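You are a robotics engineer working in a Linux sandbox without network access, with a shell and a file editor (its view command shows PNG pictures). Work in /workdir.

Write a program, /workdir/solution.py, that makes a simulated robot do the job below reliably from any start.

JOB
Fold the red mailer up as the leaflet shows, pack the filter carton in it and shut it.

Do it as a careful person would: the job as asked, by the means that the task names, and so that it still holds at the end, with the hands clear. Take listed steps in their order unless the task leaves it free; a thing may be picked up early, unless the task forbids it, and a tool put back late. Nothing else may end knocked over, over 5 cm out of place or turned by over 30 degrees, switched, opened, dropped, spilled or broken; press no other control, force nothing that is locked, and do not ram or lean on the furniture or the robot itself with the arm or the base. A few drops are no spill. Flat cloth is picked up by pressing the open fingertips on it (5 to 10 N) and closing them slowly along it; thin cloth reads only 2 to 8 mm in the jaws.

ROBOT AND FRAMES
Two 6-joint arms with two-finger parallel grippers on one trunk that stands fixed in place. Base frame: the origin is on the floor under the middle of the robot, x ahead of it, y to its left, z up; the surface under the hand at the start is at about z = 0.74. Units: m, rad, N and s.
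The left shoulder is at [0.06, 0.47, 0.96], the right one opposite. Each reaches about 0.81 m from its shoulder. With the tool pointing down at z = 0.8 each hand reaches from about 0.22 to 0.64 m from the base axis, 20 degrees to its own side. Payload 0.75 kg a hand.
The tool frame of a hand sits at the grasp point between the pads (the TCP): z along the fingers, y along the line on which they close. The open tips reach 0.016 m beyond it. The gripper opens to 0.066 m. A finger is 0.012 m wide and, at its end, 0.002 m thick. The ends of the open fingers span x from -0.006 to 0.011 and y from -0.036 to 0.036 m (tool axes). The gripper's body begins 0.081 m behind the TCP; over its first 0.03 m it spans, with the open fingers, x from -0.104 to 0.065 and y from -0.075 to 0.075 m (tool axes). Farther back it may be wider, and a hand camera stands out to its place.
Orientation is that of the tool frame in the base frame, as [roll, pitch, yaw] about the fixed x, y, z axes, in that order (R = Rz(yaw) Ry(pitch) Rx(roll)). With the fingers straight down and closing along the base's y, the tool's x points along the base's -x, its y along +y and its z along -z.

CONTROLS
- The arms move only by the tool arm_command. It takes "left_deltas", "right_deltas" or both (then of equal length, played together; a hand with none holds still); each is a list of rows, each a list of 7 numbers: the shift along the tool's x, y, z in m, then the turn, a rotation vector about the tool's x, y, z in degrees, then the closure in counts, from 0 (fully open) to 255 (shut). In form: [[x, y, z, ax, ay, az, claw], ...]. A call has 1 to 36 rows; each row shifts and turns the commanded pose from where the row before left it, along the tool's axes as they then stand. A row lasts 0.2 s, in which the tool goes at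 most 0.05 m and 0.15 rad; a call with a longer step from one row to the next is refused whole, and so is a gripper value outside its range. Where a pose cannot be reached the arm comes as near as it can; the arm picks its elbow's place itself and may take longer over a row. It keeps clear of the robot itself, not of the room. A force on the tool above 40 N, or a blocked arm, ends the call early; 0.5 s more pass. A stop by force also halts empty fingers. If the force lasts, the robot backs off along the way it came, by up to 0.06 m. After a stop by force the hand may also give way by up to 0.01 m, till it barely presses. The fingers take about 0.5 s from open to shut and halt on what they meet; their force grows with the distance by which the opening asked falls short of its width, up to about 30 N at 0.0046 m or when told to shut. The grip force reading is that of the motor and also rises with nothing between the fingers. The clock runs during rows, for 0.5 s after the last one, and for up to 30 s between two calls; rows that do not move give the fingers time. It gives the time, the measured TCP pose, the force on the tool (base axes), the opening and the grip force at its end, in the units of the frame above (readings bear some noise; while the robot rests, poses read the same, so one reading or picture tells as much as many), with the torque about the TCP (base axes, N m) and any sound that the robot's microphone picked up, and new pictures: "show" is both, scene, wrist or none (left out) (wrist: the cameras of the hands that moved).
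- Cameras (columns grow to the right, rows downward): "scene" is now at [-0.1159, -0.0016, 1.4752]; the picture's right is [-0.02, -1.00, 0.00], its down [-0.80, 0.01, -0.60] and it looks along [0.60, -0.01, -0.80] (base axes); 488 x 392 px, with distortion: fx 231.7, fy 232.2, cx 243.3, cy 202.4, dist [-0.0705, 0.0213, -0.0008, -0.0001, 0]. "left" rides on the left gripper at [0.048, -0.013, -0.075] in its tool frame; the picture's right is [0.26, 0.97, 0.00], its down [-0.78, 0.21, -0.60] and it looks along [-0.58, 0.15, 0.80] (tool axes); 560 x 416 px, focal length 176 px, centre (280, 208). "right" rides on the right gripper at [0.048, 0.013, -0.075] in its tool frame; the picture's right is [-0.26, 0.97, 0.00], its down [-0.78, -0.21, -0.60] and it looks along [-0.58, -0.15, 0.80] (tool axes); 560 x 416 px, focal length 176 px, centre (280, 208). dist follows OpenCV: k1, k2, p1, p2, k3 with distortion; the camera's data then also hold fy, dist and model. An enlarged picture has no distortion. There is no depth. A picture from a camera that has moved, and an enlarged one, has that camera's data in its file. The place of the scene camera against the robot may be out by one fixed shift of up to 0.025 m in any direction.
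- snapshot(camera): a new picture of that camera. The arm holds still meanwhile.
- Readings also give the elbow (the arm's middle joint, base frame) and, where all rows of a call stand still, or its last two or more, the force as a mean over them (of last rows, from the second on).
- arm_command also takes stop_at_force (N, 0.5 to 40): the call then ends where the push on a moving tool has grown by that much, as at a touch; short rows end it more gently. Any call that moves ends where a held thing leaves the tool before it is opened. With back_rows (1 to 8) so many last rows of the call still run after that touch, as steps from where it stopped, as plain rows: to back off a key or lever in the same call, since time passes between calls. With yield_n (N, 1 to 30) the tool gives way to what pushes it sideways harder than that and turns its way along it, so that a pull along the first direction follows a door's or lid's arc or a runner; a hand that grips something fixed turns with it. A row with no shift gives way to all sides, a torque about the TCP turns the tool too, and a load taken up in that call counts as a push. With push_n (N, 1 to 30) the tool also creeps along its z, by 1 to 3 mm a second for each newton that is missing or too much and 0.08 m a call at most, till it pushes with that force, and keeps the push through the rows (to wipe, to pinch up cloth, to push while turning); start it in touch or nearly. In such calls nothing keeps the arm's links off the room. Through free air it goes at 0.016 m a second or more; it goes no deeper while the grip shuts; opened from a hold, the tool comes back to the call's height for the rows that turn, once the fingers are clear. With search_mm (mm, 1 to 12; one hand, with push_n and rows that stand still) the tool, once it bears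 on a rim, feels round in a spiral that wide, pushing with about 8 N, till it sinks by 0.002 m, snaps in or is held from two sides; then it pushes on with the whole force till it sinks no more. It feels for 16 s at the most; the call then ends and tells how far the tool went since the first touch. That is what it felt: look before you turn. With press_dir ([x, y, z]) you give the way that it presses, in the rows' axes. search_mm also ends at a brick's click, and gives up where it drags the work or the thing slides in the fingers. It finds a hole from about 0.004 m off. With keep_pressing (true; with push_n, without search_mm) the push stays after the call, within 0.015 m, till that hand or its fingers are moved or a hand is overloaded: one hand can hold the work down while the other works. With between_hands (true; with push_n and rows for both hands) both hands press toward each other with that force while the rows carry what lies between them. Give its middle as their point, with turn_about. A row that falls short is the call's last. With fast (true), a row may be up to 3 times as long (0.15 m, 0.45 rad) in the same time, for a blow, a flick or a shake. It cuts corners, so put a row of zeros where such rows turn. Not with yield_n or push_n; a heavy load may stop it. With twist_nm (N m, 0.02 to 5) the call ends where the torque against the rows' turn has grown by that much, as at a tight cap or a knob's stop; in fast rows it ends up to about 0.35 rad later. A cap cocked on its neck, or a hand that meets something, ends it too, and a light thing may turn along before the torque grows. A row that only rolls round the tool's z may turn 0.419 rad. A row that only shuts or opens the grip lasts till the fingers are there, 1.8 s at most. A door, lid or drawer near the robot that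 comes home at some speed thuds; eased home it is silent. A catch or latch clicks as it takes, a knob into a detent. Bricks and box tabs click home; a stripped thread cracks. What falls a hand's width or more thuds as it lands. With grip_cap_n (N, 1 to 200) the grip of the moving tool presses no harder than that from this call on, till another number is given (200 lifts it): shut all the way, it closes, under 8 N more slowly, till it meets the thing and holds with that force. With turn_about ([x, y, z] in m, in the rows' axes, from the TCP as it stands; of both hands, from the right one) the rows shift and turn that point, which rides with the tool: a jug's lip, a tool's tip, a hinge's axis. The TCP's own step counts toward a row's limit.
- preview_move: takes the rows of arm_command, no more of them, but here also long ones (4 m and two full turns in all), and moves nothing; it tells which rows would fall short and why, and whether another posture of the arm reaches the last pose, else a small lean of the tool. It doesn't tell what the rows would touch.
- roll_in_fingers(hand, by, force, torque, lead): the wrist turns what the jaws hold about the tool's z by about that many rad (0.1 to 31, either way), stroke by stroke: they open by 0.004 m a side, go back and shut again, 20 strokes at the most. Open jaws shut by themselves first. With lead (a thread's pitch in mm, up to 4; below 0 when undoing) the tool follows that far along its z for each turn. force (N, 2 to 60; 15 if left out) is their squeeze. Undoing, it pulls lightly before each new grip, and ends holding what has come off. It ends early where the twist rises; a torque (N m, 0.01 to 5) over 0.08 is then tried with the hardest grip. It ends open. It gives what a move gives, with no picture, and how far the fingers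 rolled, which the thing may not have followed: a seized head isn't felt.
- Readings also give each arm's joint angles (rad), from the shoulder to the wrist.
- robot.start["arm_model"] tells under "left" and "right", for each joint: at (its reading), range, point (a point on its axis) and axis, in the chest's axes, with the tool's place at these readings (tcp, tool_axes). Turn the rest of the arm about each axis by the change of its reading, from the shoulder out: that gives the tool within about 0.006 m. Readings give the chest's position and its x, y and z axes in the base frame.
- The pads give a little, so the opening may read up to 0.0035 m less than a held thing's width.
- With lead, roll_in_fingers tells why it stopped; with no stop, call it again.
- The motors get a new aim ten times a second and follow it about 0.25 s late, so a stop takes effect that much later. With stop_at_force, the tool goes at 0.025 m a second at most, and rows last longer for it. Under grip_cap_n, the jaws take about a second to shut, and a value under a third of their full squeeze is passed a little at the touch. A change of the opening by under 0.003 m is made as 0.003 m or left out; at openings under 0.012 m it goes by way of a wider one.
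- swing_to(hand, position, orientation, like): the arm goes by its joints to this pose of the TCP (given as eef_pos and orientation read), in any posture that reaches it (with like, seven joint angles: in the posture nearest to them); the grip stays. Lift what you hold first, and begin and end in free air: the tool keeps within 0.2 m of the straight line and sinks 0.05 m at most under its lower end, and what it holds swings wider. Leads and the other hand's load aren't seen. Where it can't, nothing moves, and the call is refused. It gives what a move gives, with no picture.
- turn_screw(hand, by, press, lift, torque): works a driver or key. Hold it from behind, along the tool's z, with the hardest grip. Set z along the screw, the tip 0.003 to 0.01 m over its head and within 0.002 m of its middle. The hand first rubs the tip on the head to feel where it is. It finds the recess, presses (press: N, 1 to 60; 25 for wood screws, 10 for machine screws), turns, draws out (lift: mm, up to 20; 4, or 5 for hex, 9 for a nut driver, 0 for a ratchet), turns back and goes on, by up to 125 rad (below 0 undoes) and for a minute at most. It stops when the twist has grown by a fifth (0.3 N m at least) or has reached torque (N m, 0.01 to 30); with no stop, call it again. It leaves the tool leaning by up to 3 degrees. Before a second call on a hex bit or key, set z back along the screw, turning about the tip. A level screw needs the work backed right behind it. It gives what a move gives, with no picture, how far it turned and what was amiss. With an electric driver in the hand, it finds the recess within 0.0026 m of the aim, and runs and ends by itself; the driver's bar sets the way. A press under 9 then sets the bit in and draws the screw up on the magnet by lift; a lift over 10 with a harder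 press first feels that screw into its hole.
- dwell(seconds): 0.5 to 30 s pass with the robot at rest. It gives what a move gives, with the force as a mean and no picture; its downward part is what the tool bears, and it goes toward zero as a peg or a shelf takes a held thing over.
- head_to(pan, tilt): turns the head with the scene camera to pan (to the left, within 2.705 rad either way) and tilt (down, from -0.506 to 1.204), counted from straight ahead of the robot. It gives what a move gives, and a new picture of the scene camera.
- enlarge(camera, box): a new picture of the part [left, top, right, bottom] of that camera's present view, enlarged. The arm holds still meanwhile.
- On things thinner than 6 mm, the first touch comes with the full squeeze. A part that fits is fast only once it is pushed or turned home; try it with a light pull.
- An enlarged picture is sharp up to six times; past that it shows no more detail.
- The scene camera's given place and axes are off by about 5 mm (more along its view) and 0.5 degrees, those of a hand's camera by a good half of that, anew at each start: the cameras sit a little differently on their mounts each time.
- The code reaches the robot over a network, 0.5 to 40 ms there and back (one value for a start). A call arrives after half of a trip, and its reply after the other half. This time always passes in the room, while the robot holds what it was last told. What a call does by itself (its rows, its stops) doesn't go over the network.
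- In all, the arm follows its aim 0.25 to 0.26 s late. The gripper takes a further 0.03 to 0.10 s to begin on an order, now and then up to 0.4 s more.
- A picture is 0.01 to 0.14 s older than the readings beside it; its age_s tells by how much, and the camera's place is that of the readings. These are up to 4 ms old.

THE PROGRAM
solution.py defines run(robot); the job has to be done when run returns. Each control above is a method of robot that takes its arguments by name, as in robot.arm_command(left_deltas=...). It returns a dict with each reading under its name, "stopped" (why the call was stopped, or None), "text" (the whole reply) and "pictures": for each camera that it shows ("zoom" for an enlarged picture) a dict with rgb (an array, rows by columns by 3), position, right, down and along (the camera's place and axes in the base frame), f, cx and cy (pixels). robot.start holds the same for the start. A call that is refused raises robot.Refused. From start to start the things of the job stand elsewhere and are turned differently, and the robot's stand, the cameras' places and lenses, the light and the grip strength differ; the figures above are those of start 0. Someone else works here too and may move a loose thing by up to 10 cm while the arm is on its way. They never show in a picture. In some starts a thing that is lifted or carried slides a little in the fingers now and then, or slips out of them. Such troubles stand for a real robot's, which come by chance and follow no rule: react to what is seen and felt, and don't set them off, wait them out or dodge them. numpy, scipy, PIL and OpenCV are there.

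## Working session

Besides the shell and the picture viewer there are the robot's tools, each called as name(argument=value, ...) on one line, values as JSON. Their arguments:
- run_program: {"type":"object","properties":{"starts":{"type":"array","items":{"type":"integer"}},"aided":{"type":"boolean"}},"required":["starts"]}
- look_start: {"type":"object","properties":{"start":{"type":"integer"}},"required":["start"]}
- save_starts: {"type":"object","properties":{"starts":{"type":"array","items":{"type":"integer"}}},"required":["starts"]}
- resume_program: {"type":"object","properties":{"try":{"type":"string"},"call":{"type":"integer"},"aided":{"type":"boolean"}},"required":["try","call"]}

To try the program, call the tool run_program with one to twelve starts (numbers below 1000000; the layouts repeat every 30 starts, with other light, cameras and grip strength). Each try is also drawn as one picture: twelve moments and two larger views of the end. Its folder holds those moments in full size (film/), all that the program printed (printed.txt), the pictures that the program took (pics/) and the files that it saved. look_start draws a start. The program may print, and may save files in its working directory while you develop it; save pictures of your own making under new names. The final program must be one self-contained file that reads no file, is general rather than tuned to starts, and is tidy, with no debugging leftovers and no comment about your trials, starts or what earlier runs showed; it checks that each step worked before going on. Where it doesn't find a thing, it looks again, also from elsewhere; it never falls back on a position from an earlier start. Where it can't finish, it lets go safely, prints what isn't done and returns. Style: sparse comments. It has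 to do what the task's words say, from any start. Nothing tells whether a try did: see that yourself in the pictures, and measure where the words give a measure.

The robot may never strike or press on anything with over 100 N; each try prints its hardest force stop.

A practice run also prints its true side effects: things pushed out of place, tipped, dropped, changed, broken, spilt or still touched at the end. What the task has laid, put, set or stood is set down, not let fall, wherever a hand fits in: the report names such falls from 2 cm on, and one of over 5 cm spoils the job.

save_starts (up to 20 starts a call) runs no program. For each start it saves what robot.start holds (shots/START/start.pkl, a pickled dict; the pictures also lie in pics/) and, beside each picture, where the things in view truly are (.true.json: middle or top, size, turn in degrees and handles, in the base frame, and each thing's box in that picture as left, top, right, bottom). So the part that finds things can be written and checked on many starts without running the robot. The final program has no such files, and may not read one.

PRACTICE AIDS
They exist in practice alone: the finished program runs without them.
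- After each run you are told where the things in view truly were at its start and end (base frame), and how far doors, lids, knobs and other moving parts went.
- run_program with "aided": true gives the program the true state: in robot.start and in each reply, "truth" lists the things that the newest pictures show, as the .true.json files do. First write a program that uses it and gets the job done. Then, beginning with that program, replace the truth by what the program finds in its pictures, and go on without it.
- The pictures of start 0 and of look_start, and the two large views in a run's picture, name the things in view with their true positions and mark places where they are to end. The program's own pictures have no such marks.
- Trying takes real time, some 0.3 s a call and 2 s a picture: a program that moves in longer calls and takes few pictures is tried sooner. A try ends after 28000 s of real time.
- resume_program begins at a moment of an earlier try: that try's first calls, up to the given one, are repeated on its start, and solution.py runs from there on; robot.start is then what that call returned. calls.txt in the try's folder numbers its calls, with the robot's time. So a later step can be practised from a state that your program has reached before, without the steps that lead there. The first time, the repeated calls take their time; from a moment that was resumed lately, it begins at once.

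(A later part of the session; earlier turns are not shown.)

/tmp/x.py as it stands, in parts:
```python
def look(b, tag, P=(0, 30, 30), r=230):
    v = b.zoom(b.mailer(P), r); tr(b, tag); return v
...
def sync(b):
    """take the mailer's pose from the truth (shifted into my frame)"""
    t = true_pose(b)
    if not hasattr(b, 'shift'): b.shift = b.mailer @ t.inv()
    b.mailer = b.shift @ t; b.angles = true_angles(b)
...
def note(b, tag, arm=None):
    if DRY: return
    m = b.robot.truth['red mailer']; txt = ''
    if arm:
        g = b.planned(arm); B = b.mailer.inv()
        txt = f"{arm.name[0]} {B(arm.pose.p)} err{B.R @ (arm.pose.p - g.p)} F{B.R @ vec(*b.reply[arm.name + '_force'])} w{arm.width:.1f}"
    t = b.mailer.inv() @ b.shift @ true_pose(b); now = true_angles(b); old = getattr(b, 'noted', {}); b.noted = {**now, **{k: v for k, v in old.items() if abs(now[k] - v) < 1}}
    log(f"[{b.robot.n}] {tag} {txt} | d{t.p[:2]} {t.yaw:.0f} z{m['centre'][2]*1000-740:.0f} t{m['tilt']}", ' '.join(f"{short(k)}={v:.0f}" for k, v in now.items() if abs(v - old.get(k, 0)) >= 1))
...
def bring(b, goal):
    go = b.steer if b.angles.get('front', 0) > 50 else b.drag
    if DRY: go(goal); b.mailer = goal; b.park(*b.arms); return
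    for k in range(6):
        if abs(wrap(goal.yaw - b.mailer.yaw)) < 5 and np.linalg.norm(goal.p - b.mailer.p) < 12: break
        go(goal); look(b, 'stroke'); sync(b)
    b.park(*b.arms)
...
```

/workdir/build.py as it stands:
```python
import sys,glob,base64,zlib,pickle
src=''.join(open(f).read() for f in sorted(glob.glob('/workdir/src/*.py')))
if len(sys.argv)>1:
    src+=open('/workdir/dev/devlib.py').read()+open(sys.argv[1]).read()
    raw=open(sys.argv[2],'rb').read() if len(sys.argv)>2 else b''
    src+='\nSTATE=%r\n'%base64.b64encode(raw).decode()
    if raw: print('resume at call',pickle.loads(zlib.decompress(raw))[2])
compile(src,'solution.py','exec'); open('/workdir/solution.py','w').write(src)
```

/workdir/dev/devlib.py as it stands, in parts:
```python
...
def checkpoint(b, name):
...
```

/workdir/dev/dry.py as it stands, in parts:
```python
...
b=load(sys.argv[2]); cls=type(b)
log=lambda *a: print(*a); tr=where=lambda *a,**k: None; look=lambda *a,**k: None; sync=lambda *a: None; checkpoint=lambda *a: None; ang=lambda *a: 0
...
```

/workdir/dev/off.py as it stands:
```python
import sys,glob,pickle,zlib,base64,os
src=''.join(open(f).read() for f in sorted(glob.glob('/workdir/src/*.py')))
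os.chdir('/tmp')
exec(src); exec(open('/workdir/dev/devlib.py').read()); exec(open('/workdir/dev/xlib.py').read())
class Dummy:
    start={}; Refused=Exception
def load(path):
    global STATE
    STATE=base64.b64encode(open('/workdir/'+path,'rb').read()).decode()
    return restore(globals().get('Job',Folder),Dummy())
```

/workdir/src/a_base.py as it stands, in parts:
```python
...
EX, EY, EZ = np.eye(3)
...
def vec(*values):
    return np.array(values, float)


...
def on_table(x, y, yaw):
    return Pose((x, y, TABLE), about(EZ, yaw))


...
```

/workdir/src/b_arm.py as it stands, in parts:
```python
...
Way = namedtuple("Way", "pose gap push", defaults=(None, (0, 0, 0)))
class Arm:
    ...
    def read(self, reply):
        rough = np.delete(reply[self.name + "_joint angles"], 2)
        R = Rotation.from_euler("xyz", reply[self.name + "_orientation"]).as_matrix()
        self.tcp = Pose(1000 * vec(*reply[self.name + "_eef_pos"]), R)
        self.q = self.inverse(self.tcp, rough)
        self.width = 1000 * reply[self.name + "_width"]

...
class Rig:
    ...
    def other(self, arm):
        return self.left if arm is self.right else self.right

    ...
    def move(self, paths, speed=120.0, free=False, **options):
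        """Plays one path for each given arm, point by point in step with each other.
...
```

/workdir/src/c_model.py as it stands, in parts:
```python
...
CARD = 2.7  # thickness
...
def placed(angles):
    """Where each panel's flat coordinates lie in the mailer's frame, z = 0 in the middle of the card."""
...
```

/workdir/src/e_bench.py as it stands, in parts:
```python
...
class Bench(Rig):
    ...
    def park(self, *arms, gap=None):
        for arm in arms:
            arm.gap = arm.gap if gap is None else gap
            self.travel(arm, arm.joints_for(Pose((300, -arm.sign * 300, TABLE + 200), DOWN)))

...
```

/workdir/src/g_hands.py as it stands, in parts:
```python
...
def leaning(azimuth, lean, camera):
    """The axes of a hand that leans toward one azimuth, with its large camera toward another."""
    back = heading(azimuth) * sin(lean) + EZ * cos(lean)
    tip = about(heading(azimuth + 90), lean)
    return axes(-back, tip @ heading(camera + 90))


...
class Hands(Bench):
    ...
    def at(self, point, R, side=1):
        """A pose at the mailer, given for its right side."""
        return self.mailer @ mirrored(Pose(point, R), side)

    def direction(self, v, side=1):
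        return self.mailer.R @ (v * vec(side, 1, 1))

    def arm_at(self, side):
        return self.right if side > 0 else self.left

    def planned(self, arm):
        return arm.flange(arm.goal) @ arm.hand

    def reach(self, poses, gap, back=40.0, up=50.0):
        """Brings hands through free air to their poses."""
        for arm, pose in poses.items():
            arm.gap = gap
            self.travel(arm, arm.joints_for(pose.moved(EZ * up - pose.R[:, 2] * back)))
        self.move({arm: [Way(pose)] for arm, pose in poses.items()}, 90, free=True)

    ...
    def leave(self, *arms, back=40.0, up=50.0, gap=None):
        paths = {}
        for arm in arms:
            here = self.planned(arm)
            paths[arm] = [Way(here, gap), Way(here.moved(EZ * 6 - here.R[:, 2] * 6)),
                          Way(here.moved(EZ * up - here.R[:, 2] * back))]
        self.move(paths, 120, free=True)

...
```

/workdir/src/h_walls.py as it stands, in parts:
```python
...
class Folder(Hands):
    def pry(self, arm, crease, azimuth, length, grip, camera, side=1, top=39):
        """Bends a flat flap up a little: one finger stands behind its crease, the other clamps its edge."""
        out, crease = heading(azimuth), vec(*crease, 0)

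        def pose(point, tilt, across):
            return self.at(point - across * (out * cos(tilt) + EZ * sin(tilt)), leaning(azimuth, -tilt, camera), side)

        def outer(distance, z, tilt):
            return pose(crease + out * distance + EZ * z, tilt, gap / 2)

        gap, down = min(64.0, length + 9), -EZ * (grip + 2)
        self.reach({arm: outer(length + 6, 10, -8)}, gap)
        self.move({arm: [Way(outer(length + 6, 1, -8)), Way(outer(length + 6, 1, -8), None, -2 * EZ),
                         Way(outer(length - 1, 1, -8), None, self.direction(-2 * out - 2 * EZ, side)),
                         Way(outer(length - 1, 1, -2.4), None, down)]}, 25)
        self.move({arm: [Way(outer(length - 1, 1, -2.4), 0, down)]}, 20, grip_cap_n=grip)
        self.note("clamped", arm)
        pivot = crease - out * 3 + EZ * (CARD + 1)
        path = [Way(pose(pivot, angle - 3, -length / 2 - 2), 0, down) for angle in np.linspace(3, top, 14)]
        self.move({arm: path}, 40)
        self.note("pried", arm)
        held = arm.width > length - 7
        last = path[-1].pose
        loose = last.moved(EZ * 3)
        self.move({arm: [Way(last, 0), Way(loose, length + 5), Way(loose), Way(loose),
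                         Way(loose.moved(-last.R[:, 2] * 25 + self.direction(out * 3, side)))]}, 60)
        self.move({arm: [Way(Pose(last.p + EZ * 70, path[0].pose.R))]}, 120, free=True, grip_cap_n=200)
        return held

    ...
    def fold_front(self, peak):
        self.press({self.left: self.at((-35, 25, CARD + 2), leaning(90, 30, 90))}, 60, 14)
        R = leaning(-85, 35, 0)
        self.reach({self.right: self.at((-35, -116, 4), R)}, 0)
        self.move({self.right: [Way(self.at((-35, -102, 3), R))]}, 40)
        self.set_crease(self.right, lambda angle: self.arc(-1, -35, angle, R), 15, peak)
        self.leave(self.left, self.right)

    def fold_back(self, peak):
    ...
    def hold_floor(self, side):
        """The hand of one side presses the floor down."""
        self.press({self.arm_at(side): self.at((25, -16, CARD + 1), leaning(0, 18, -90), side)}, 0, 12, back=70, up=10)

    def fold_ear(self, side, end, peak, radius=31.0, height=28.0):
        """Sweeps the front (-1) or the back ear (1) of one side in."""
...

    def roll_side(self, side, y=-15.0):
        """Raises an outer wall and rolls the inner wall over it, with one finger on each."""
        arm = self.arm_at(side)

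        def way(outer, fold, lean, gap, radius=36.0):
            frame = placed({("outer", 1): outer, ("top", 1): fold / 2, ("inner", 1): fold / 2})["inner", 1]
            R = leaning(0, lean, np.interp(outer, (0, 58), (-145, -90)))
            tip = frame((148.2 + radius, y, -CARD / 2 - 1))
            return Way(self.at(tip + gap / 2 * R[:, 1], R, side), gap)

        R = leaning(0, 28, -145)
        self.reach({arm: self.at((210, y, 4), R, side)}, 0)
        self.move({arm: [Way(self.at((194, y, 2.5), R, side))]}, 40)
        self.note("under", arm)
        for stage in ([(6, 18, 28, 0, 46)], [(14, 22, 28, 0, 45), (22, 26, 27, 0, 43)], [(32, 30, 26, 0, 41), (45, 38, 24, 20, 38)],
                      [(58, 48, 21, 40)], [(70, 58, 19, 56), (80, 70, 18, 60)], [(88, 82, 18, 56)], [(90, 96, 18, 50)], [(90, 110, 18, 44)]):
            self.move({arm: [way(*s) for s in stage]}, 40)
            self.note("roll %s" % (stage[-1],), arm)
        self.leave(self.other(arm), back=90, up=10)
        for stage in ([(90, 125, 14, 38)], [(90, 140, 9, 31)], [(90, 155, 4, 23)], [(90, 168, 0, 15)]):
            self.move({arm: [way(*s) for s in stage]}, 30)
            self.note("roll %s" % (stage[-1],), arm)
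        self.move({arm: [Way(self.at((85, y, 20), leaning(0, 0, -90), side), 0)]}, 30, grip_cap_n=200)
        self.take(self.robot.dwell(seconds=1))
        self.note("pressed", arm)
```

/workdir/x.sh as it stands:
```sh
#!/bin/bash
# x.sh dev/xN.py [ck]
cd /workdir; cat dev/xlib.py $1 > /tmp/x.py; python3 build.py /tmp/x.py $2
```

resume_program(try="029_start19", call=165, aided=true)

```text
start 19: the program ran to its end; ended at 565 s after 77 calls; force stops 0; side effects: none; picture: runs/030_start19/film.png
truly, at the start (base frame, m): red mailer middle [0.371, -0.014, 0.741], turned -3.0 degrees; filter carton middle [0.377, -0.326, 0.754], turned 134.0 degrees; red mailer inside top [0.372, -0.01, 0.743], turned -3.0 degrees; red mailer back wall middle [0.375, 0.065, 0.741], turned to -0.0 degrees (shut 90.0, open 0.0); red mailer lid middle [0.379, 0.141, 0.741], turned to -0.0 degrees (shut 90.0, open 0.0); red mailer left back ear middle [0.268, 0.068, 0.741], turned to 0.0 degrees (shut 90.0, open 0.0); red mailer left lid wing middle [0.283, 0.146, 0.741], turned to 0.0 degrees (shut 90.0, open 0.0); red mailer left outer wall middle [0.257, -0.008, 0.741], turned to -0.0 degrees (shut 90.0, open 0.0); red mailer right back ear middle [0.482, 0.058, 0.741], turned to 0.0 degrees (shut 90.0, open 0.0); red mailer right lid wing middle [0.475, 0.137, 0.741], turned to 0.0 degrees (shut 90.0, open 0.0); red mailer tuck flap middle [0.383, 0.213, 0.741], turned to -0.0 degrees (shut 90.0, open 0.0); red mailer left wall top middle [0.227, -0.006, 0.741], turned to -0.0 degrees (shut 90.0, open 0.0); red mailer right outer wall middle [0.486, -0.019, 0.741], turned to -0.0 degrees (shut 90.0, open 0.0); red mailer front wall middle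 [0.368, -0.091, 0.741], turned to 0.0 degrees (shut 90.0, open 0.0); red mailer left inner wall middle [0.198, -0.005, 0.741], turned to -0.0 degrees (shut 90.0, open 0.0); red mailer left front ear middle [0.26, -0.085, 0.741], turned to -0.0 degrees (shut 90.0, open 0.0)
truly, at the end (base frame, m): red mailer middle [0.33, -0.006, 0.79], turned -88.0 degrees; filter carton middle [0.377, -0.326, 0.754], turned 134.0 degrees; red mailer inside top [0.333, -0.006, 0.787], turned -88.0 degrees; red mailer left inner wall middle [0.329, 0.168, 0.792], turned to 10.5 degrees (shut 90.0, open 0.0); red mailer right wall top middle [0.376, -0.127, 0.805], turned to 14.2 degrees (shut 90.0, open 0.0); red mailer right front ear middle [0.348, -0.093, 0.835], turned to 82.7 degrees (shut 90.0, open 0.0); hair towel middle [0.376, 0.426, 0.763], its own corners [[0.356, 0.417, 0.745], [0.482, 0.329, 0.748], [0.467, 0.51, 0.745], [0.265, 0.562, 0.745]], 33% lying open; red mailer left wall top middle [0.325, 0.139, 0.79], turned to -0.1 degrees (shut 90.0, open 0.0); red mailer right outer wall middle [0.353, -0.11, 0.797], turned to 50.6 degrees (shut 90.0, open 0.0); red mailer right inner wall middle [0.396, -0.111, 0.813], turned to 67.2 degrees (shut 90.0, open 0.0); red mailer left front ear middle [0.341, 0.082, 0.835], turned to 83.4 degrees (shut 90.0, open 0.0); red mailer left outer wall middle [0.326, 0.109, 0.79], turned to 1.1 degrees (shut 90.0, open 0.0); red mailer right back ear middle [0.377, -0.092, 0.764], turned to 82.8 degrees (shut 90.0, open 0.0); red mailer front wall middle [0.333, -0.006, 0.853], turned to 74.3 degrees (shut 90.0, open 0.0); red mailer left back ear middle [0.37, 0.083, 0.764], turned to 84.5 degrees (shut 90.0, open 0.0); red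 mailer right lid wing middle [0.456, -0.097, 0.742], turned to 0.4 degrees (shut 90.0, open 0.0)
truly, parts that move: red mailer back wall turns from 90 (shut) to 0 (open) degrees: -0 at the start, -0 to 77.1 on the way, 68.8 at the end; red mailer lid turns from 90 (shut) to 0 (open) degrees: -0 at the start, -0.3 to 1.1 on the way, -0.3 at the end; red mailer left back ear turns from 90 (shut) to 0 (open) degrees: 0 at the start, -3.1 to 142.6 on the way, 84.5 at the end; red mailer left lid wing turns from 90 (shut) to 0 (open) degrees: 0 at the start, 0 to 0.6 on the way, 0.5 at the end; red mailer left outer wall turns from 90 (shut) to 0 (open) degrees: -0 at the start, -0.2 to 1.2 on the way, 1.1 at the end; red mailer right back ear turns from 90 (shut) to 0 (open) degrees: 0 at the start, -0.8 to 141.5 on the way, 82.8 at the end; red mailer right lid wing turns from 90 (shut) to 0 (open) degrees: 0 at the start, 0 to 0.5 on the way, 0.4 at the end; red mailer tuck flap turns from 90 (shut) to 0 (open) degrees: -0 at the start, -0 to 15.3 on the way, 15.2 at the end
```

```bash
cd /workdir && cat $(ls -d runs/* | tail -1)/log.txt
```

```text
[168] gripped r [ 42.1 -53.9  33. ] err[ 2.1  1.4 -2.2] F[-0.3  0.4  1.5] w16.2 | d[0. 0.] -0 z1 t0 Ltop=-0 Linner=10
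[169] steered r [ 43.5 -33.3  35.3] err[0.5 0.  0.1] F[ 6.7 -5.2  0.7] w2.5 | d[ 2.8 21.9] -1 z2 t1 front=85 back=76
[171] stroke | box [401.  21. 741.] -89.0 0  front=84 back=76 tuck=15 Lfear=-3 Linner=10? Rfear=-3 Rinner=11
[176] holds l [-24.2 -17.4   3.6] err[ 0.8 -1.4 -0.1] F[0.8 0.1 9.6] w0.0 | d[-0.  0.] -0 z1 t0 front=84
[178] at ear r [111.1 -74.4  28.1] err[ 0.8 -1.   0.1] F[ 3.2 -1.6  2.7] w0.0 | d[-0.  0.] -0 z1 t0 
[180] peak r [ 64.7 -31.4  28. ] err[-0.  -1.2 -0. ] F[ 4.8 -2.8  2.3] w0.0 | d[-0.  0.] -0 z1 t0 front=74 Rfear=137
[181] dwelt r [ 62.4 -30.9  27.6] err[-2.3 -0.7 -0.4] F[1.2 0.5 1.9] w0.0 | d[-0.  0.] -0 z1 t0 Rfear=139
[182] released r [101.4 -25.7  25.8] err[ 1.9  1.  -2.2] F[-2.7  3.6 -4. ] w0.0 | d[-0.  0.] -0 z1 t0 Rfear=83
[185] at ear r [110.1  76.2  29.5] err[-0.2 -1.4  1.5] F[ 2.6 -5.7  2. ] w0.0 | d[-0.  0.] -0 z1 t0 
[187] peak r [63.9 35.9 28.6] err[-0.   0.7  0.6] F[ 3.9 -4.1  2.2] w0.0 | d[-0.  0.] -0 z1 t0 back=68 Rbear=138
[188] dwelt r [62.5 37.2 28.5] err[-1.5  2.   0.5] F[ 2.2 -1.4  1.2] w0.0 | d[-0.  0.] -0 z1 t0 Rbear=142
[189] released r [100.4  31.8  28.6] err[0.3 0.8 0.6] F[ 3.  -4.1  2.2] w0.0 | d[-0.  0.] -0 z1 t0 Rbear=84
[196] holds r [ 24.8 -16.8   3.4] err[-0.2 -0.8 -0.3] F[ 3.6 -1.2 11.7] w0.0 | d[-1.  0.] -0 z1 t0 
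[199] at ear l [-110.7  -73.8   28.3] err[-0.3 -0.4  0.3] F[-3.3 -2.   2.7] w0.0 | d[-1.  0.] -0 z1 t0 
[201] peak l [-62.3 -30.3  29.4] err[ 2.4 -0.1  1.4] F[-3.2 -2.7  2.4] w0.0 | d[-1.  0.] -0 z1 t0 Lfear=140
[202] dwelt l [-61.2 -29.6  28.9] err[3.5 0.6 0.9] F[-2.  -0.8  1.3] w0.0 | d[-1.  0.] -0 z1 t0 Lfear=141
[203] released l [-100.   -28.1   26.5] err[-0.5 -1.4 -1.5] F[ 1.8  3.2 -4.2] w0.0 | d[-1.  0.] -0 z1 t0 Lfear=84
[206] at ear l [-112.8   79.8   31.5] err[-2.5  2.3  3.5] F[-5.2 -3.2  4.8] w0.0 | d[-1.  0.] -0 z1 t0 Lbear=-3
[208] peak l [-62.5  36.3  28.5] err[1.4 1.1 0.5] F[-3.6 -3.5  3.7] w0.0 | d[-1.  0.] -0 z1 t0 lid=0 Lbear=140
[209] dwelt l [-61.3  36.8  27.8] err[ 2.6  1.5 -0.2] F[-1.6 -1.   2.9] w0.0 | d[-1.  1.] -0 z1 t0 Lbear=143
[210] released l [-98.1  31.9  28.1] err[1.9 0.9 0.1] F[-1.5 -3.7  1.5] w0.0 | d[-1.  1.] -0 z1 t0 Lbear=85
[215] ears | box [401.  22. 741.] -89.0 0  front=74? back=69? tuck=15? Lfear=84 Lbear=85 Linner=10 Rfear=83 Rbear=84 Rinner=11
== checkpoint ears at call 215, t=511.1
[221] under r [202.9 -15.    2.9] err[ 8.9 -0.   0.4] F[ 20.9 -16.7  19.6] w0.0 | d[1. 1.] -0 z1 t0 
[222] roll (6, 18, 28, 0, 46) r [194.4 -13.1  24.1] err[ 3.8  1.9 -1.1] F[ 4.8 -0.3 -1.6] w0.0 | d[0. 1.] -0 z1 t0 Rtop=8 Rinner=26
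[223] roll (22, 26, 27, 0, 43) r [176.9 -12.3  54.8] err[ 3.2  2.7 -0.7] F[ 1.8 -0.1 -3.2] w0.0 | d[0. 1.] -0 z1 t0 Router=15 Rtop=12 Rinner=30
[224] roll (45, 38, 24, 20, 38) r [146.3 -14.6  77.8] err[ 1.5  2.5 -0.5] F[ 4.4 -2.1 -0.8] w19.9 | d[1. 1.] -0 z1 t0 Router=33 Rtop=19 Rinner=43
[225] roll (58, 48, 21, 40) r [131.7 -13.4  80.8] err[ 3.2  1.6 -0.3] F[ 5.3 -3.7  3.1] w39.8 | d[1. 1.] -0 z2 t1 Router=44 Rtop=21 Rinner=48
[226] roll (80, 70, 18, 60) r [ 94.2 -13.1  72.5] err[1.  1.9 2. ] F[ 5.2 -2.9  1.5] w59.9 | d[ 1. -0.] -0 z1 t0 Router=72 Rinner=58
[227] roll (88, 82, 18, 56) r [ 78.  -13.2  61.3] err[0.4 1.8 1.8] F[ 4.1 -4.7  1.7] w55.7 | d[ 1. -0.] -0 z1 t0 Rfear=86 Rbear=86 Router=81 Rinner=67
[228] roll (90, 96, 18, 50) r [ 72.  -13.4  52.7] err[0.9 1.6 2.9] F[ 5.4 -2.8  3.1] w49.8 | d[ 1. -0.] -0 z1 t0 Rbear=87 Router=84 Rtop=22 Rinner=77
[229] roll (90, 110, 18, 44) r [ 68.2 -13.   45.5] err[-0.9  2.   4.2] F[ 5.9 -2.5  4.7] w44.2 | d[ 1. -0.] -0 z1 t0 Rfear=99 Rbear=97 Router=93 Rtop=21 Rinner=81
[231] roll (90, 125, 14, 38) r [ 68.8 -13.5  37. ] err[-1.1  1.5  2.8] F[ 4.8 -4.   2.4] w38.1 | d[-3.   1.1] -0 z1 t0 Rfear=90 Rbear=90 Router=90 Rinner=103
[232] roll (90, 140, 9, 31) r [ 69.9 -13.6  32.7] err[-2.5  1.4  4.5] F[ 4.8 -4.8  4.3] w31.4 | d[-8.   0.1] -0 z1 t0 Rtop=19 Rinner=120
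[233] roll (90, 155, 4, 23) r [ 70.9 -13.4  31.4] err[-5.   1.6  8.1] F[ 3.4 -3.9  6.5] w25.8 | d[-6.   0.1] -0 z2 t0 Rtop=23
[234] roll (90, 168, 0, 15) r [ 71.9 -13.4  31. ] err[-7.5  1.6 10.7] F[ 2.1 -2.9  7. ] w23.5 | d[-6.   0.1] -0 z1 t0 Rtop=28 Rinner=119
[236] pressed r [ 79.6 -12.4  30.7] err[-5.4  2.6 10.7] F[-7.6  4.2  2.4] w22.7 | d[ 1. -0.] 1 z1 t0 Rtop=33 Rinner=116
[242] side | box [330.  -6. 790.] -88.0 69  front=74 back=69? tuck=15? Lfear=83 Lbear=84 Louter=1 Linner=10 Rfear=83 Rbear=83 Router=51 Rtop=14 Rinner=67
== checkpoint side at call 242, t=564.6
done: calls 242 real 349
```

View /workdir/runs/030_start19/film.png

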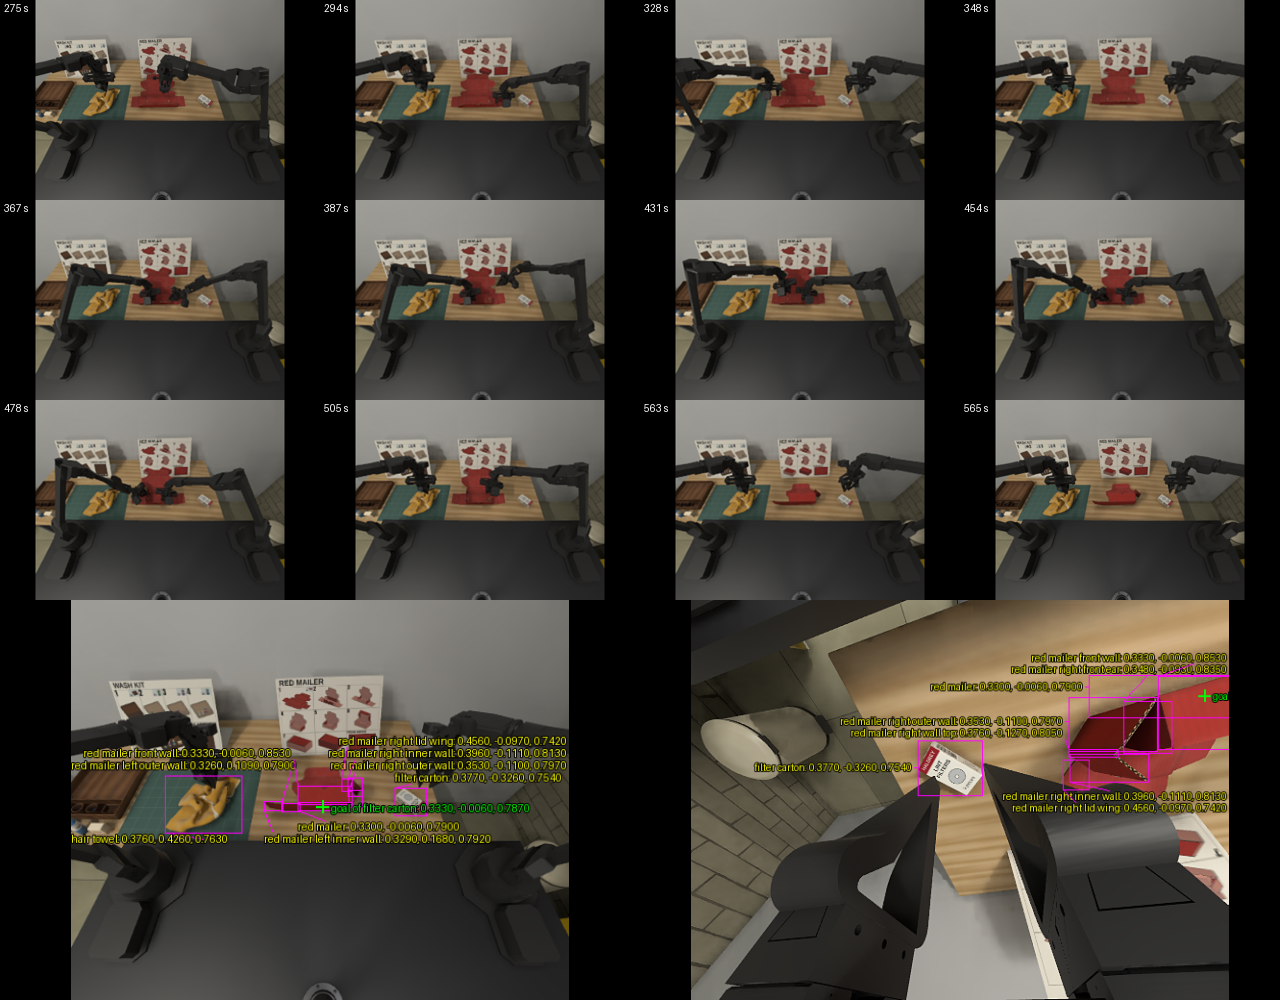

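```bash
cd /workdir
python3 - <<'E'
s=open('src/h_walls.py').read()
a=s.index("    def roll_side")
s=s[:a]+'''    def straighten(self, side, end):
        """Pushes the front (-1) or the back wall (1) upright, till its ears stand on the floor."""
        arm, azimuth = self.arm_at(side), 22 if end > 0 else -8
        R = leaning(azimuth, 46, azimuth - 90)
        away, home = (self.at((70, end * y, 38), R, side) for y in (82, 56))
        self.reach({arm: away}, 0, back=50, up=0)
        self.move({arm: [Way(home, None, self.direction(-2 * end * EY))]}, 30)
        self.note("upright", arm)
        self.move({arm: [Way(away)]}, 90)
        self.leave(arm, back=50, up=0)

    def roll_side(self, side, y=-17.0):
        """Raises an outer wall and rolls the inner wall over it, with one finger on each."""
        arm = self.arm_at(side)

        def way(outer, top, inner, lean, gap, radius=37.0, force=0.0):
            frame = placed({("outer", 1): outer, ("top", 1): top, ("inner", 1): inner})["inner", 1]
            R = leaning(0, lean, np.interp(outer, (0, 58), (-145, -90)))
            tip = frame((148.2 + radius, y, -CARD / 2 - 1))
            if outer + top + inner < 95:
                tip = frame((199.3, y, 0)) + vec(3, 0, -11)
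            push = self.direction(force * frame.R[:, 2], side)
            return Way(self.at(tip + gap / 2 * R[:, 1], R, side), gap, push)

        R = leaning(0, 28, -145)
        self.reach({arm: self.at((213, y, 4), R, side)}, 0)
        self.move({arm: [Way(self.at((203, y, 3), R, side), None, self.direction(-2 * EX, side))]}, 40)
        self.note("under", arm)
        for stage in ([(6, 20, 6, 28, 0), (14, 22, 8, 28, 0), (24, 24, 9, 27, 0)], [(36, 26, 10, 26, 0), (48, 28, 10, 24, 0)],
                      [(60, 30, 11, 21, 15, 41), (72, 32, 12, 19, 35, 39)], [(84, 36, 13, 18, 50, 37, 1), (90, 46, 15, 18, 58, 37, 1)],
                      [(90, 60, 17, 18, 60, 37, 2)], [(90, 75, 18, 18, 56, 37, 2)], [(90, 90, 19, 18, 48, 37, 2)]):
            self.move({arm: [way(*s) for s in stage]}, 40)
            self.note("roll %s" % (stage[-1],), arm)
        self.move({self.other(arm): [Way(self.planned(self.other(arm)))]})
        self.leave(self.other(arm), back=90, up=0)
        down = [(90, 90, 34, 14, 40, 37, 2), (90, 90, 49, 9, 33, 37, 2), (90, 90, 64, 4, 24, 37, 1), (90, 90, 77, 0, 16, 37)]
        for stage in down:
            self.move({arm: [way(*stage)]}, 30)
            self.note("roll %s" % (stage,), arm)
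        home = self.at((85, y, 18), leaning(0, 0, -90), side)
        self.move({arm: [Way(home, 0)]}, 30, grip_cap_n=200)
        self.note("pressed", arm)
        self.move({arm: [Way(home, 20), Way(home)]}, 30)
        self.note("eased", arm)
        back = [way(*s[:4], s[4] + 12) for s in down[::-1] + [(90, 90, 15, 16, 50), (80, 75, 15, 16, 54), (65, 60, 15, 16, 54)]]
        self.move({arm: back}, 60)
        self.note("free", arm)
        self.leave(arm, back=50, up=10)
'''
open('src/h_walls.py','w').write(s)
s=open('src/h_walls.py').read()
s=s.replace("gap, down = min(64.0, length + 9)","gap, down = min(65.0, length + 9)")
s=s.replace("Way(loose, length + 5)","Way(loose, gap)")
open('src/h_walls.py','w').write(s)
E
cat > dev/x2.py <<'E'
def experiment(b):
    L, R = b.left, b.right
    bring(b, on_table(372, -50, 0))
    log(b.pry(R, (-45, -51.5), -90, 53, 19, 0)); b.park(R); look(b, 'pried'); sync(b); b.angles['front'] = 14
    b.fold_front(140); b.park(R); look(b, 'front done'); sync(b); b.angles['front'] = 84
    log(b.pry(L, (-20, 204.3), 90, 46.5, 18, 0)); b.park(L); look(b, 'pried'); sync(b)
    bring(b, on_table(345, -35, -32)); checkpoint(b, 'front')
    b.fold_back(147); b.angles['back'] = 82; b.park(L, R); look(b, 'back done'); sync(b); checkpoint(b, 'back')
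    bring(b, on_table(408, 10, -90)); checkpoint(b, 'C')
    for side in (1, -1):
        log(b.pry(b.arm_at(side), (141.4, -17), 0, 57.9, 15, -90, side, 37)); b.park(b.arm_at(side))
    look(b, 'pried'); sync(b); checkpoint(b, 'pried')
    for side in (1, -1):
        b.hold_floor(-side)
        for end in (-1, 1):
            b.fold_ear(side, end, 142); b.angles[('front ear' if end < 0 else 'back ear'), side] = 85
        if side < 0:
            b.straighten(side, 1); b.straighten(side, -1)
        b.leave(b.arm_at(-side), back=80, up=10)
        b.park(L, R)
    look(b, 'ears'); sync(b)
    checkpoint(b, 'ears')
    b.hold_floor(-1); b.roll_side(1)
    b.park(L, R); look(b, 'side', r=160); sync(b); checkpoint(b, 'side')
E
python3 dev/dry.py dev/x2.py runs/021_start19/ck_flat.pkl 2>&1 | cut -c1-150 > /tmp/dry.txt; grep -n '!!' /tmp/dry.txt; grep -n 'straighten\|roll_side\|Error' /tmp/dry.txt;  grep 'pry' /tmp/dry.txt | tail -7; ./x.sh dev/x2.py runs/021_start19/ck_flat.pkl
```

```text
116:straighten/reach       n=3 hh=105 | l m=0.29 dq=0.03 z=51 x=483 body=2Lwing fing=1Lwing q=[0.9 1.1 2.7]
117:experiment/straighten  n=5 hh=94 | l m=0.31 dq=0.03 z=51 x=457 body=1Lwing fing=-1back q=[0.9 1.  2.7]
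118:experiment/straighten  n=2 hh=99 | l m=0.29 dq=0.07 z=51 x=470 body=1Lwing fing=-1Lwing q=[0.9 1.1 2.7]
119:straighten/leave       n=4 hh=105 | l m=0.29 dq=0.03 z=51 x=483 body=2Lwing fing=1Lwing q=[0.9 1.2 2.7]
121:straighten/reach       n=3 hh=85 | l m=0.32 dq=0.06 z=51 x=279 body=58Linner fing=16front q=[2.  0.5 2.1]
122:experiment/straighten  n=5 hh=81 | l m=0.32 dq=0.03 z=51 x=285 body=49Linner fing=-1front q=[1.9 0.5 2.2]
123:experiment/straighten  n=2 hh=83 | l m=0.32 dq=0.07 z=51 x=279 body=52Linner fing=4front q=[2.  0.5 2.1]
124:straighten/leave       n=4 hh=85 | l m=0.31 dq=0.07 z=51 x=279 body=58Linner fing=16front q=[1.9 0.5 2.2]
132:roll_side/reach        n=5 hh=155 | r m=0.41 dq=0.05 z=45 x=356 body=87Rwing fing=9Rinner q=[ 0.9  0.6 -2.5]
133:experiment/roll_side   n=2 hh=145 | r m=0.40 dq=0.01 z=44 x=342 body=78Rwing fing=2Rinner q=[ 0.9  0.6 -2.5]
134:experiment/roll_side   n=10 hh=143 | r m=0.41 dq=0.03 z=50 x=359 body=67Rwing fing=6Rinner q=[ 0.7  0.6 -2.5]
135:experiment/roll_side   n=7 hh=110 | r m=0.40 dq=0.04 z=113 x=999 body=51Rwing fing=56Rfear q=[ 0.5  0.7 -2.7]
136:experiment/roll_side   n=5 hh=69 | r m=0.37 dq=0.04 z=148 x=999 body=42Rwing fing=42Rfear q=[ 0.3  0.8 -2.6]
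137:experiment/roll_side   n=4 hh=31 | r m=0.47 dq=0.03 z=139 x=999 body=25Rwing fing=22Rfear q=[ 0.3  0.8 -2.5]
138:experiment/roll_side   n=2 hh=25 | r m=0.51 dq=0.01 z=128 x=382 body=23Rwing fing=15Rfear q=[ 0.3  0.8 -2.5]
139:experiment/roll_side   n=2 hh=23 | r m=0.51 dq=0.01 z=117 x=379 body=21Rwing fing=8Rfear q=[ 0.3  0.8 -2.5]
140:experiment/roll_side   n=2 hh=21 | r m=0.50 dq=0.01 z=106 x=375 body=19Rwing fing=1Rfear q=[ 0.3  0.8 -2.6]
141:experiment/roll_side   n=1 hh=21 | l m=0.47 dq=0.00 z=73 x=367 body=14lid fing=0floor q=[ 0.3  0.6 -2.5]
142:roll_side/leave        n=6 hh=20 | l m=0.47 dq=0.05 z=73 x=367 body=14lid fing=0floor q=[ 0.3  0.8 -2.5]
143:experiment/roll_side   n=2 hh=50 | r m=0.50 dq=0.05 z=103 x=375 body=19Rwing fing=-1Rfear q=[ 0.2  0.8 -2.5]
144:experiment/roll_side   n=2 hh=50 | r m=0.46 dq=0.05 z=101 x=375 body=19Rwing fing=-1Rfear q=[ 0.1  0.9 -2.4]
145:experiment/roll_side   n=2 hh=53 | r m=0.42 dq=0.05 z=100 x=375 body=19Rwing fing=-1Rfear q=[ 0.   1.  -2.3]
146:experiment/roll_side   n=2 hh=51 | r m=0.39 dq=0.04 z=100 x=375 body=19Rwing fing=-1Rfear q=[-0.   1.1 -2.3]
147:experiment/roll_side   n=2 hh=54 | r m=0.39 dq=0.02 z=99 x=375 body=18Rwing fing=-1Rfear q=[-0.   1.1 -2.3]
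148:experiment/roll_side   n=2 hh=57 | r m=0.40 dq=0.00 z=99 x=375 body=18Rwing fing=5Rfear q=[-0.   1.1 -2.3]
149:experiment/roll_side   n=10 hh=55 | r m=0.40 dq=0.09 z=100 x=373 body=19Rwing fing=9Rfear q=[ 0.2  0.8 -2.6]
150:roll_side/leave        n=4 hh=80 | r m=0.48 dq=0.05 z=142 x=999 body=31Rwing fing=30Rfear q=[ 0.2  1.  -2.6]
experiment/pry         n=5 hh=246 | r m=0.34 dq=0.15 z=106 x=377 body=21Rwing fing=25front q=[-0.   1.1 -2.4]
pry/reach              n=5 hh=365 | l m=0.44 dq=0.05 z=91 x=371 body=42Lwing fing=9Linner q=[ 0.1  0.6 -2.6]
experiment/pry         n=8 hh=371 | l m=0.43 dq=0.05 z=82 x=368 body=30Lwing fing=-1Linner q=[ 0.   0.7 -2.5]
experiment/pry         n=1 hh=371 | l m=0.55 dq=0.00 z=82 x=369 body=30Lwing fing=-0Linner q=[ 0.   0.7 -2.5]
experiment/pry         n=14 hh=268 | l m=0.35 dq=0.06 z=59 x=362 body=11front fing=1Linner q=[-0.4  1.5 -2.1]
experiment/pry         n=6 hh=250 | l m=0.35 dq=0.03 z=59 x=362 body=11front fing=2Louter q=[-0.4  1.5 -2.1]
experiment/pry         n=5 hh=266 | l m=0.47 dq=0.12 z=106 x=377 body=21Lwing fing=25front q=[-0.   1.  -2.4]
resume at call 75
```

```bash
cd /workdir && python3 - <<'E'
s=open('src/h_walls.py').read()
a=s.index("        arm, azimuth = self.arm_at(side), 22 if"); b=s.index("        self.note(\"upright\"")
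s=s[:a]+'''        arm, R = self.arm_at(side), leaning(0, 46, -90)
        stroke = ((100, 112, 100), (100, 48, 100)) if end > 0 else ((70, -84, 38), (70, -58, 38))
        away, home = (self.at(point, R, side) for point in stroke)
        self.reach({arm: away}, 0, back=50, up=0)
        self.move({arm: [Way(home, None, self.direction(-end * EY))]}, 40)
'''+s[b:]
open('src/h_walls.py','w').write(s)
E
python3 dev/dry.py dev/x2.py runs/021_start19/ck_flat.pkl 2>&1 | cut -c1-150 > /tmp/dry.txt; grep -n '!!' /tmp/dry.txt; grep -n 'straighten\|Error' /tmp/dry.txt; ./x.sh dev/x2.py runs/021_start19/ck_flat.pkl
```

```text
116:straighten/reach       n=3 hh=131 | l m=0.15 dq=0.04 z=113 x=999 body=58tuck fing=25Lwing q=[1.  0.9 2.9]
117:experiment/straighten  n=8 hh=92 | l m=0.17 dq=0.04 z=113 x=999 body=44Lwing fing=-1Lwing q=[1.1 0.7 2.8]
118:experiment/straighten  n=4 hh=100 | l m=0.15 dq=0.08 z=113 x=999 body=48Lwing fing=-1Lwing q=[1.  0.9 2.9]
119:straighten/leave       n=4 hh=131 | l m=0.13 dq=0.04 z=113 x=999 body=58tuck fing=25Lwing q=[0.9 0.9 2.9]
121:straighten/reach       n=3 hh=82 | l m=0.39 dq=0.06 z=51 x=295 body=51Linner fing=16front q=[1.8 0.5 2.2]
122:experiment/straighten  n=4 hh=80 | l m=0.39 dq=0.03 z=51 x=302 body=49Linner fing=-1front q=[1.7 0.6 2.3]
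123:experiment/straighten  n=2 hh=80 | l m=0.39 dq=0.06 z=51 x=295 body=49Linner fing=3front q=[1.8 0.5 2.2]
124:straighten/leave       n=4 hh=82 | l m=0.39 dq=0.06 z=51 x=295 body=51Linner fing=16front q=[1.6 0.6 2.3]
resume at call 75
```

resume_program(try="021_start19", call=75, aided=true)

```text
start 19: the program ran to its end; ended at 574 s after 164 calls; force stops 0; side effects: none; picture: runs/031_start19/film.png
truly, at the start (base frame, m): red mailer middle [0.371, -0.014, 0.741], turned -3.0 degrees; filter carton middle [0.377, -0.326, 0.754], turned 134.0 degrees; red mailer inside top [0.372, -0.01, 0.743], turned -3.0 degrees; red mailer back wall middle [0.375, 0.065, 0.741], turned to -0.0 degrees (shut 90.0, open 0.0); red mailer lid middle [0.379, 0.141, 0.741], turned to -0.0 degrees (shut 90.0, open 0.0); red mailer left back ear middle [0.268, 0.068, 0.741], turned to 0.0 degrees (shut 90.0, open 0.0); red mailer left lid wing middle [0.283, 0.146, 0.741], turned to 0.0 degrees (shut 90.0, open 0.0); red mailer left outer wall middle [0.257, -0.008, 0.741], turned to -0.0 degrees (shut 90.0, open 0.0); red mailer right back ear middle [0.482, 0.058, 0.741], turned to 0.0 degrees (shut 90.0, open 0.0); red mailer right lid wing middle [0.475, 0.137, 0.741], turned to 0.0 degrees (shut 90.0, open 0.0); red mailer tuck flap middle [0.383, 0.213, 0.741], turned to -0.0 degrees (shut 90.0, open 0.0); red mailer left wall top middle [0.227, -0.006, 0.741], turned to -0.0 degrees (shut 90.0, open 0.0); red mailer right outer wall middle [0.486, -0.019, 0.741], turned to -0.0 degrees (shut 90.0, open 0.0); red mailer front wall middle [0.368, -0.091, 0.741], turned to 0.0 degrees (shut 90.0, open 0.0); red mailer left inner wall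 middle [0.198, -0.005, 0.741], turned to -0.0 degrees (shut 90.0, open 0.0); red mailer left front ear middle [0.26, -0.085, 0.741], turned to -0.0 degrees (shut 90.0, open 0.0)
truly, at the end (base frame, m): red mailer middle [0.409, -0.013, 0.741], turned -87.0 degrees; filter carton middle [0.377, -0.326, 0.754], turned 134.0 degrees; red mailer inside top [0.413, -0.012, 0.743], turned -87.0 degrees; hair towel middle [0.376, 0.426, 0.763], its own corners [[0.356, 0.417, 0.745], [0.482, 0.329, 0.748], [0.467, 0.51, 0.745], [0.265, 0.562, 0.745]], 33% lying open; red mailer right inner wall middle [0.415, -0.119, 0.803], turned to 71.6 degrees (shut 90.0, open 0.0); red mailer right wall top middle [0.416, -0.138, 0.784], turned to 22.3 degrees (shut 90.0, open 0.0); red mailer right lid wing middle [0.477, -0.105, 0.845], turned to 0.4 degrees (shut 90.0, open 0.0); red mailer left inner wall middle [0.399, 0.161, 0.742], turned to 0.1 degrees (shut 90.0, open 0.0); red mailer right front ear middle [0.382, -0.1, 0.769], turned to 86.8 degrees (shut 90.0, open 0.0); red mailer right outer wall middle [0.415, -0.119, 0.761], turned to 47.5 degrees (shut 90.0, open 0.0); red mailer left wall top middle [0.4, 0.132, 0.742], turned to -0.0 degrees (shut 90.0, open 0.0); red mailer left lid wing middle [0.465, 0.087, 0.845], turned to 4.4 degrees (shut 90.0, open 0.0); red mailer right back ear middle [0.446, -0.097, 0.769], turned to 87.1 degrees (shut 90.0, open 0.0); red mailer left front ear middle [0.372, 0.073, 0.769], turned to 83.9 degrees (shut 90.0, open 0.0); red mailer left outer wall middle [0.402, 0.102, 0.742], turned to 0.5 degrees (shut 90.0, open 0.0); red mailer left back ear middle [0.436, 0.077, 0.769], turned to 82.8 degrees (shut 90.0, open 0.0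)
truly, parts that move: red mailer back wall turns from 90 (shut) to 0 (open) degrees: -0 at the start, -0.1 to 142.4 on the way, 83.1 at the end; red mailer lid turns from 90 (shut) to 0 (open) degrees: -0 at the start, -0.1 to 4.9 on the way, 1.1 at the end; red mailer left back ear turns from 90 (shut) to 0 (open) degrees: 0 at the start, -13.2 to 139.7 on the way, 82.8 at the end; red mailer left lid wing turns from 90 (shut) to 0 (open) degrees: 0 at the start, 0 to 17.4 on the way, 4.4 at the end; red mailer left outer wall turns from 90 (shut) to 0 (open) degrees: -0 at the start, -0.2 to 0.7 on the way, 0.5 at the end; red mailer right back ear turns from 90 (shut) to 0 (open) degrees: 0 at the start, -13.2 to 146.4 on the way, 87.1 at the end; red mailer right lid wing turns from 90 (shut) to 0 (open) degrees: 0 at the start, 0 to 0.5 on the way, 0.4 at the end; red mailer tuck flap turns from 90 (shut) to 0 (open) degrees: -0 at the start, -0 to 37.4 on the way, 14.6 at the end
```

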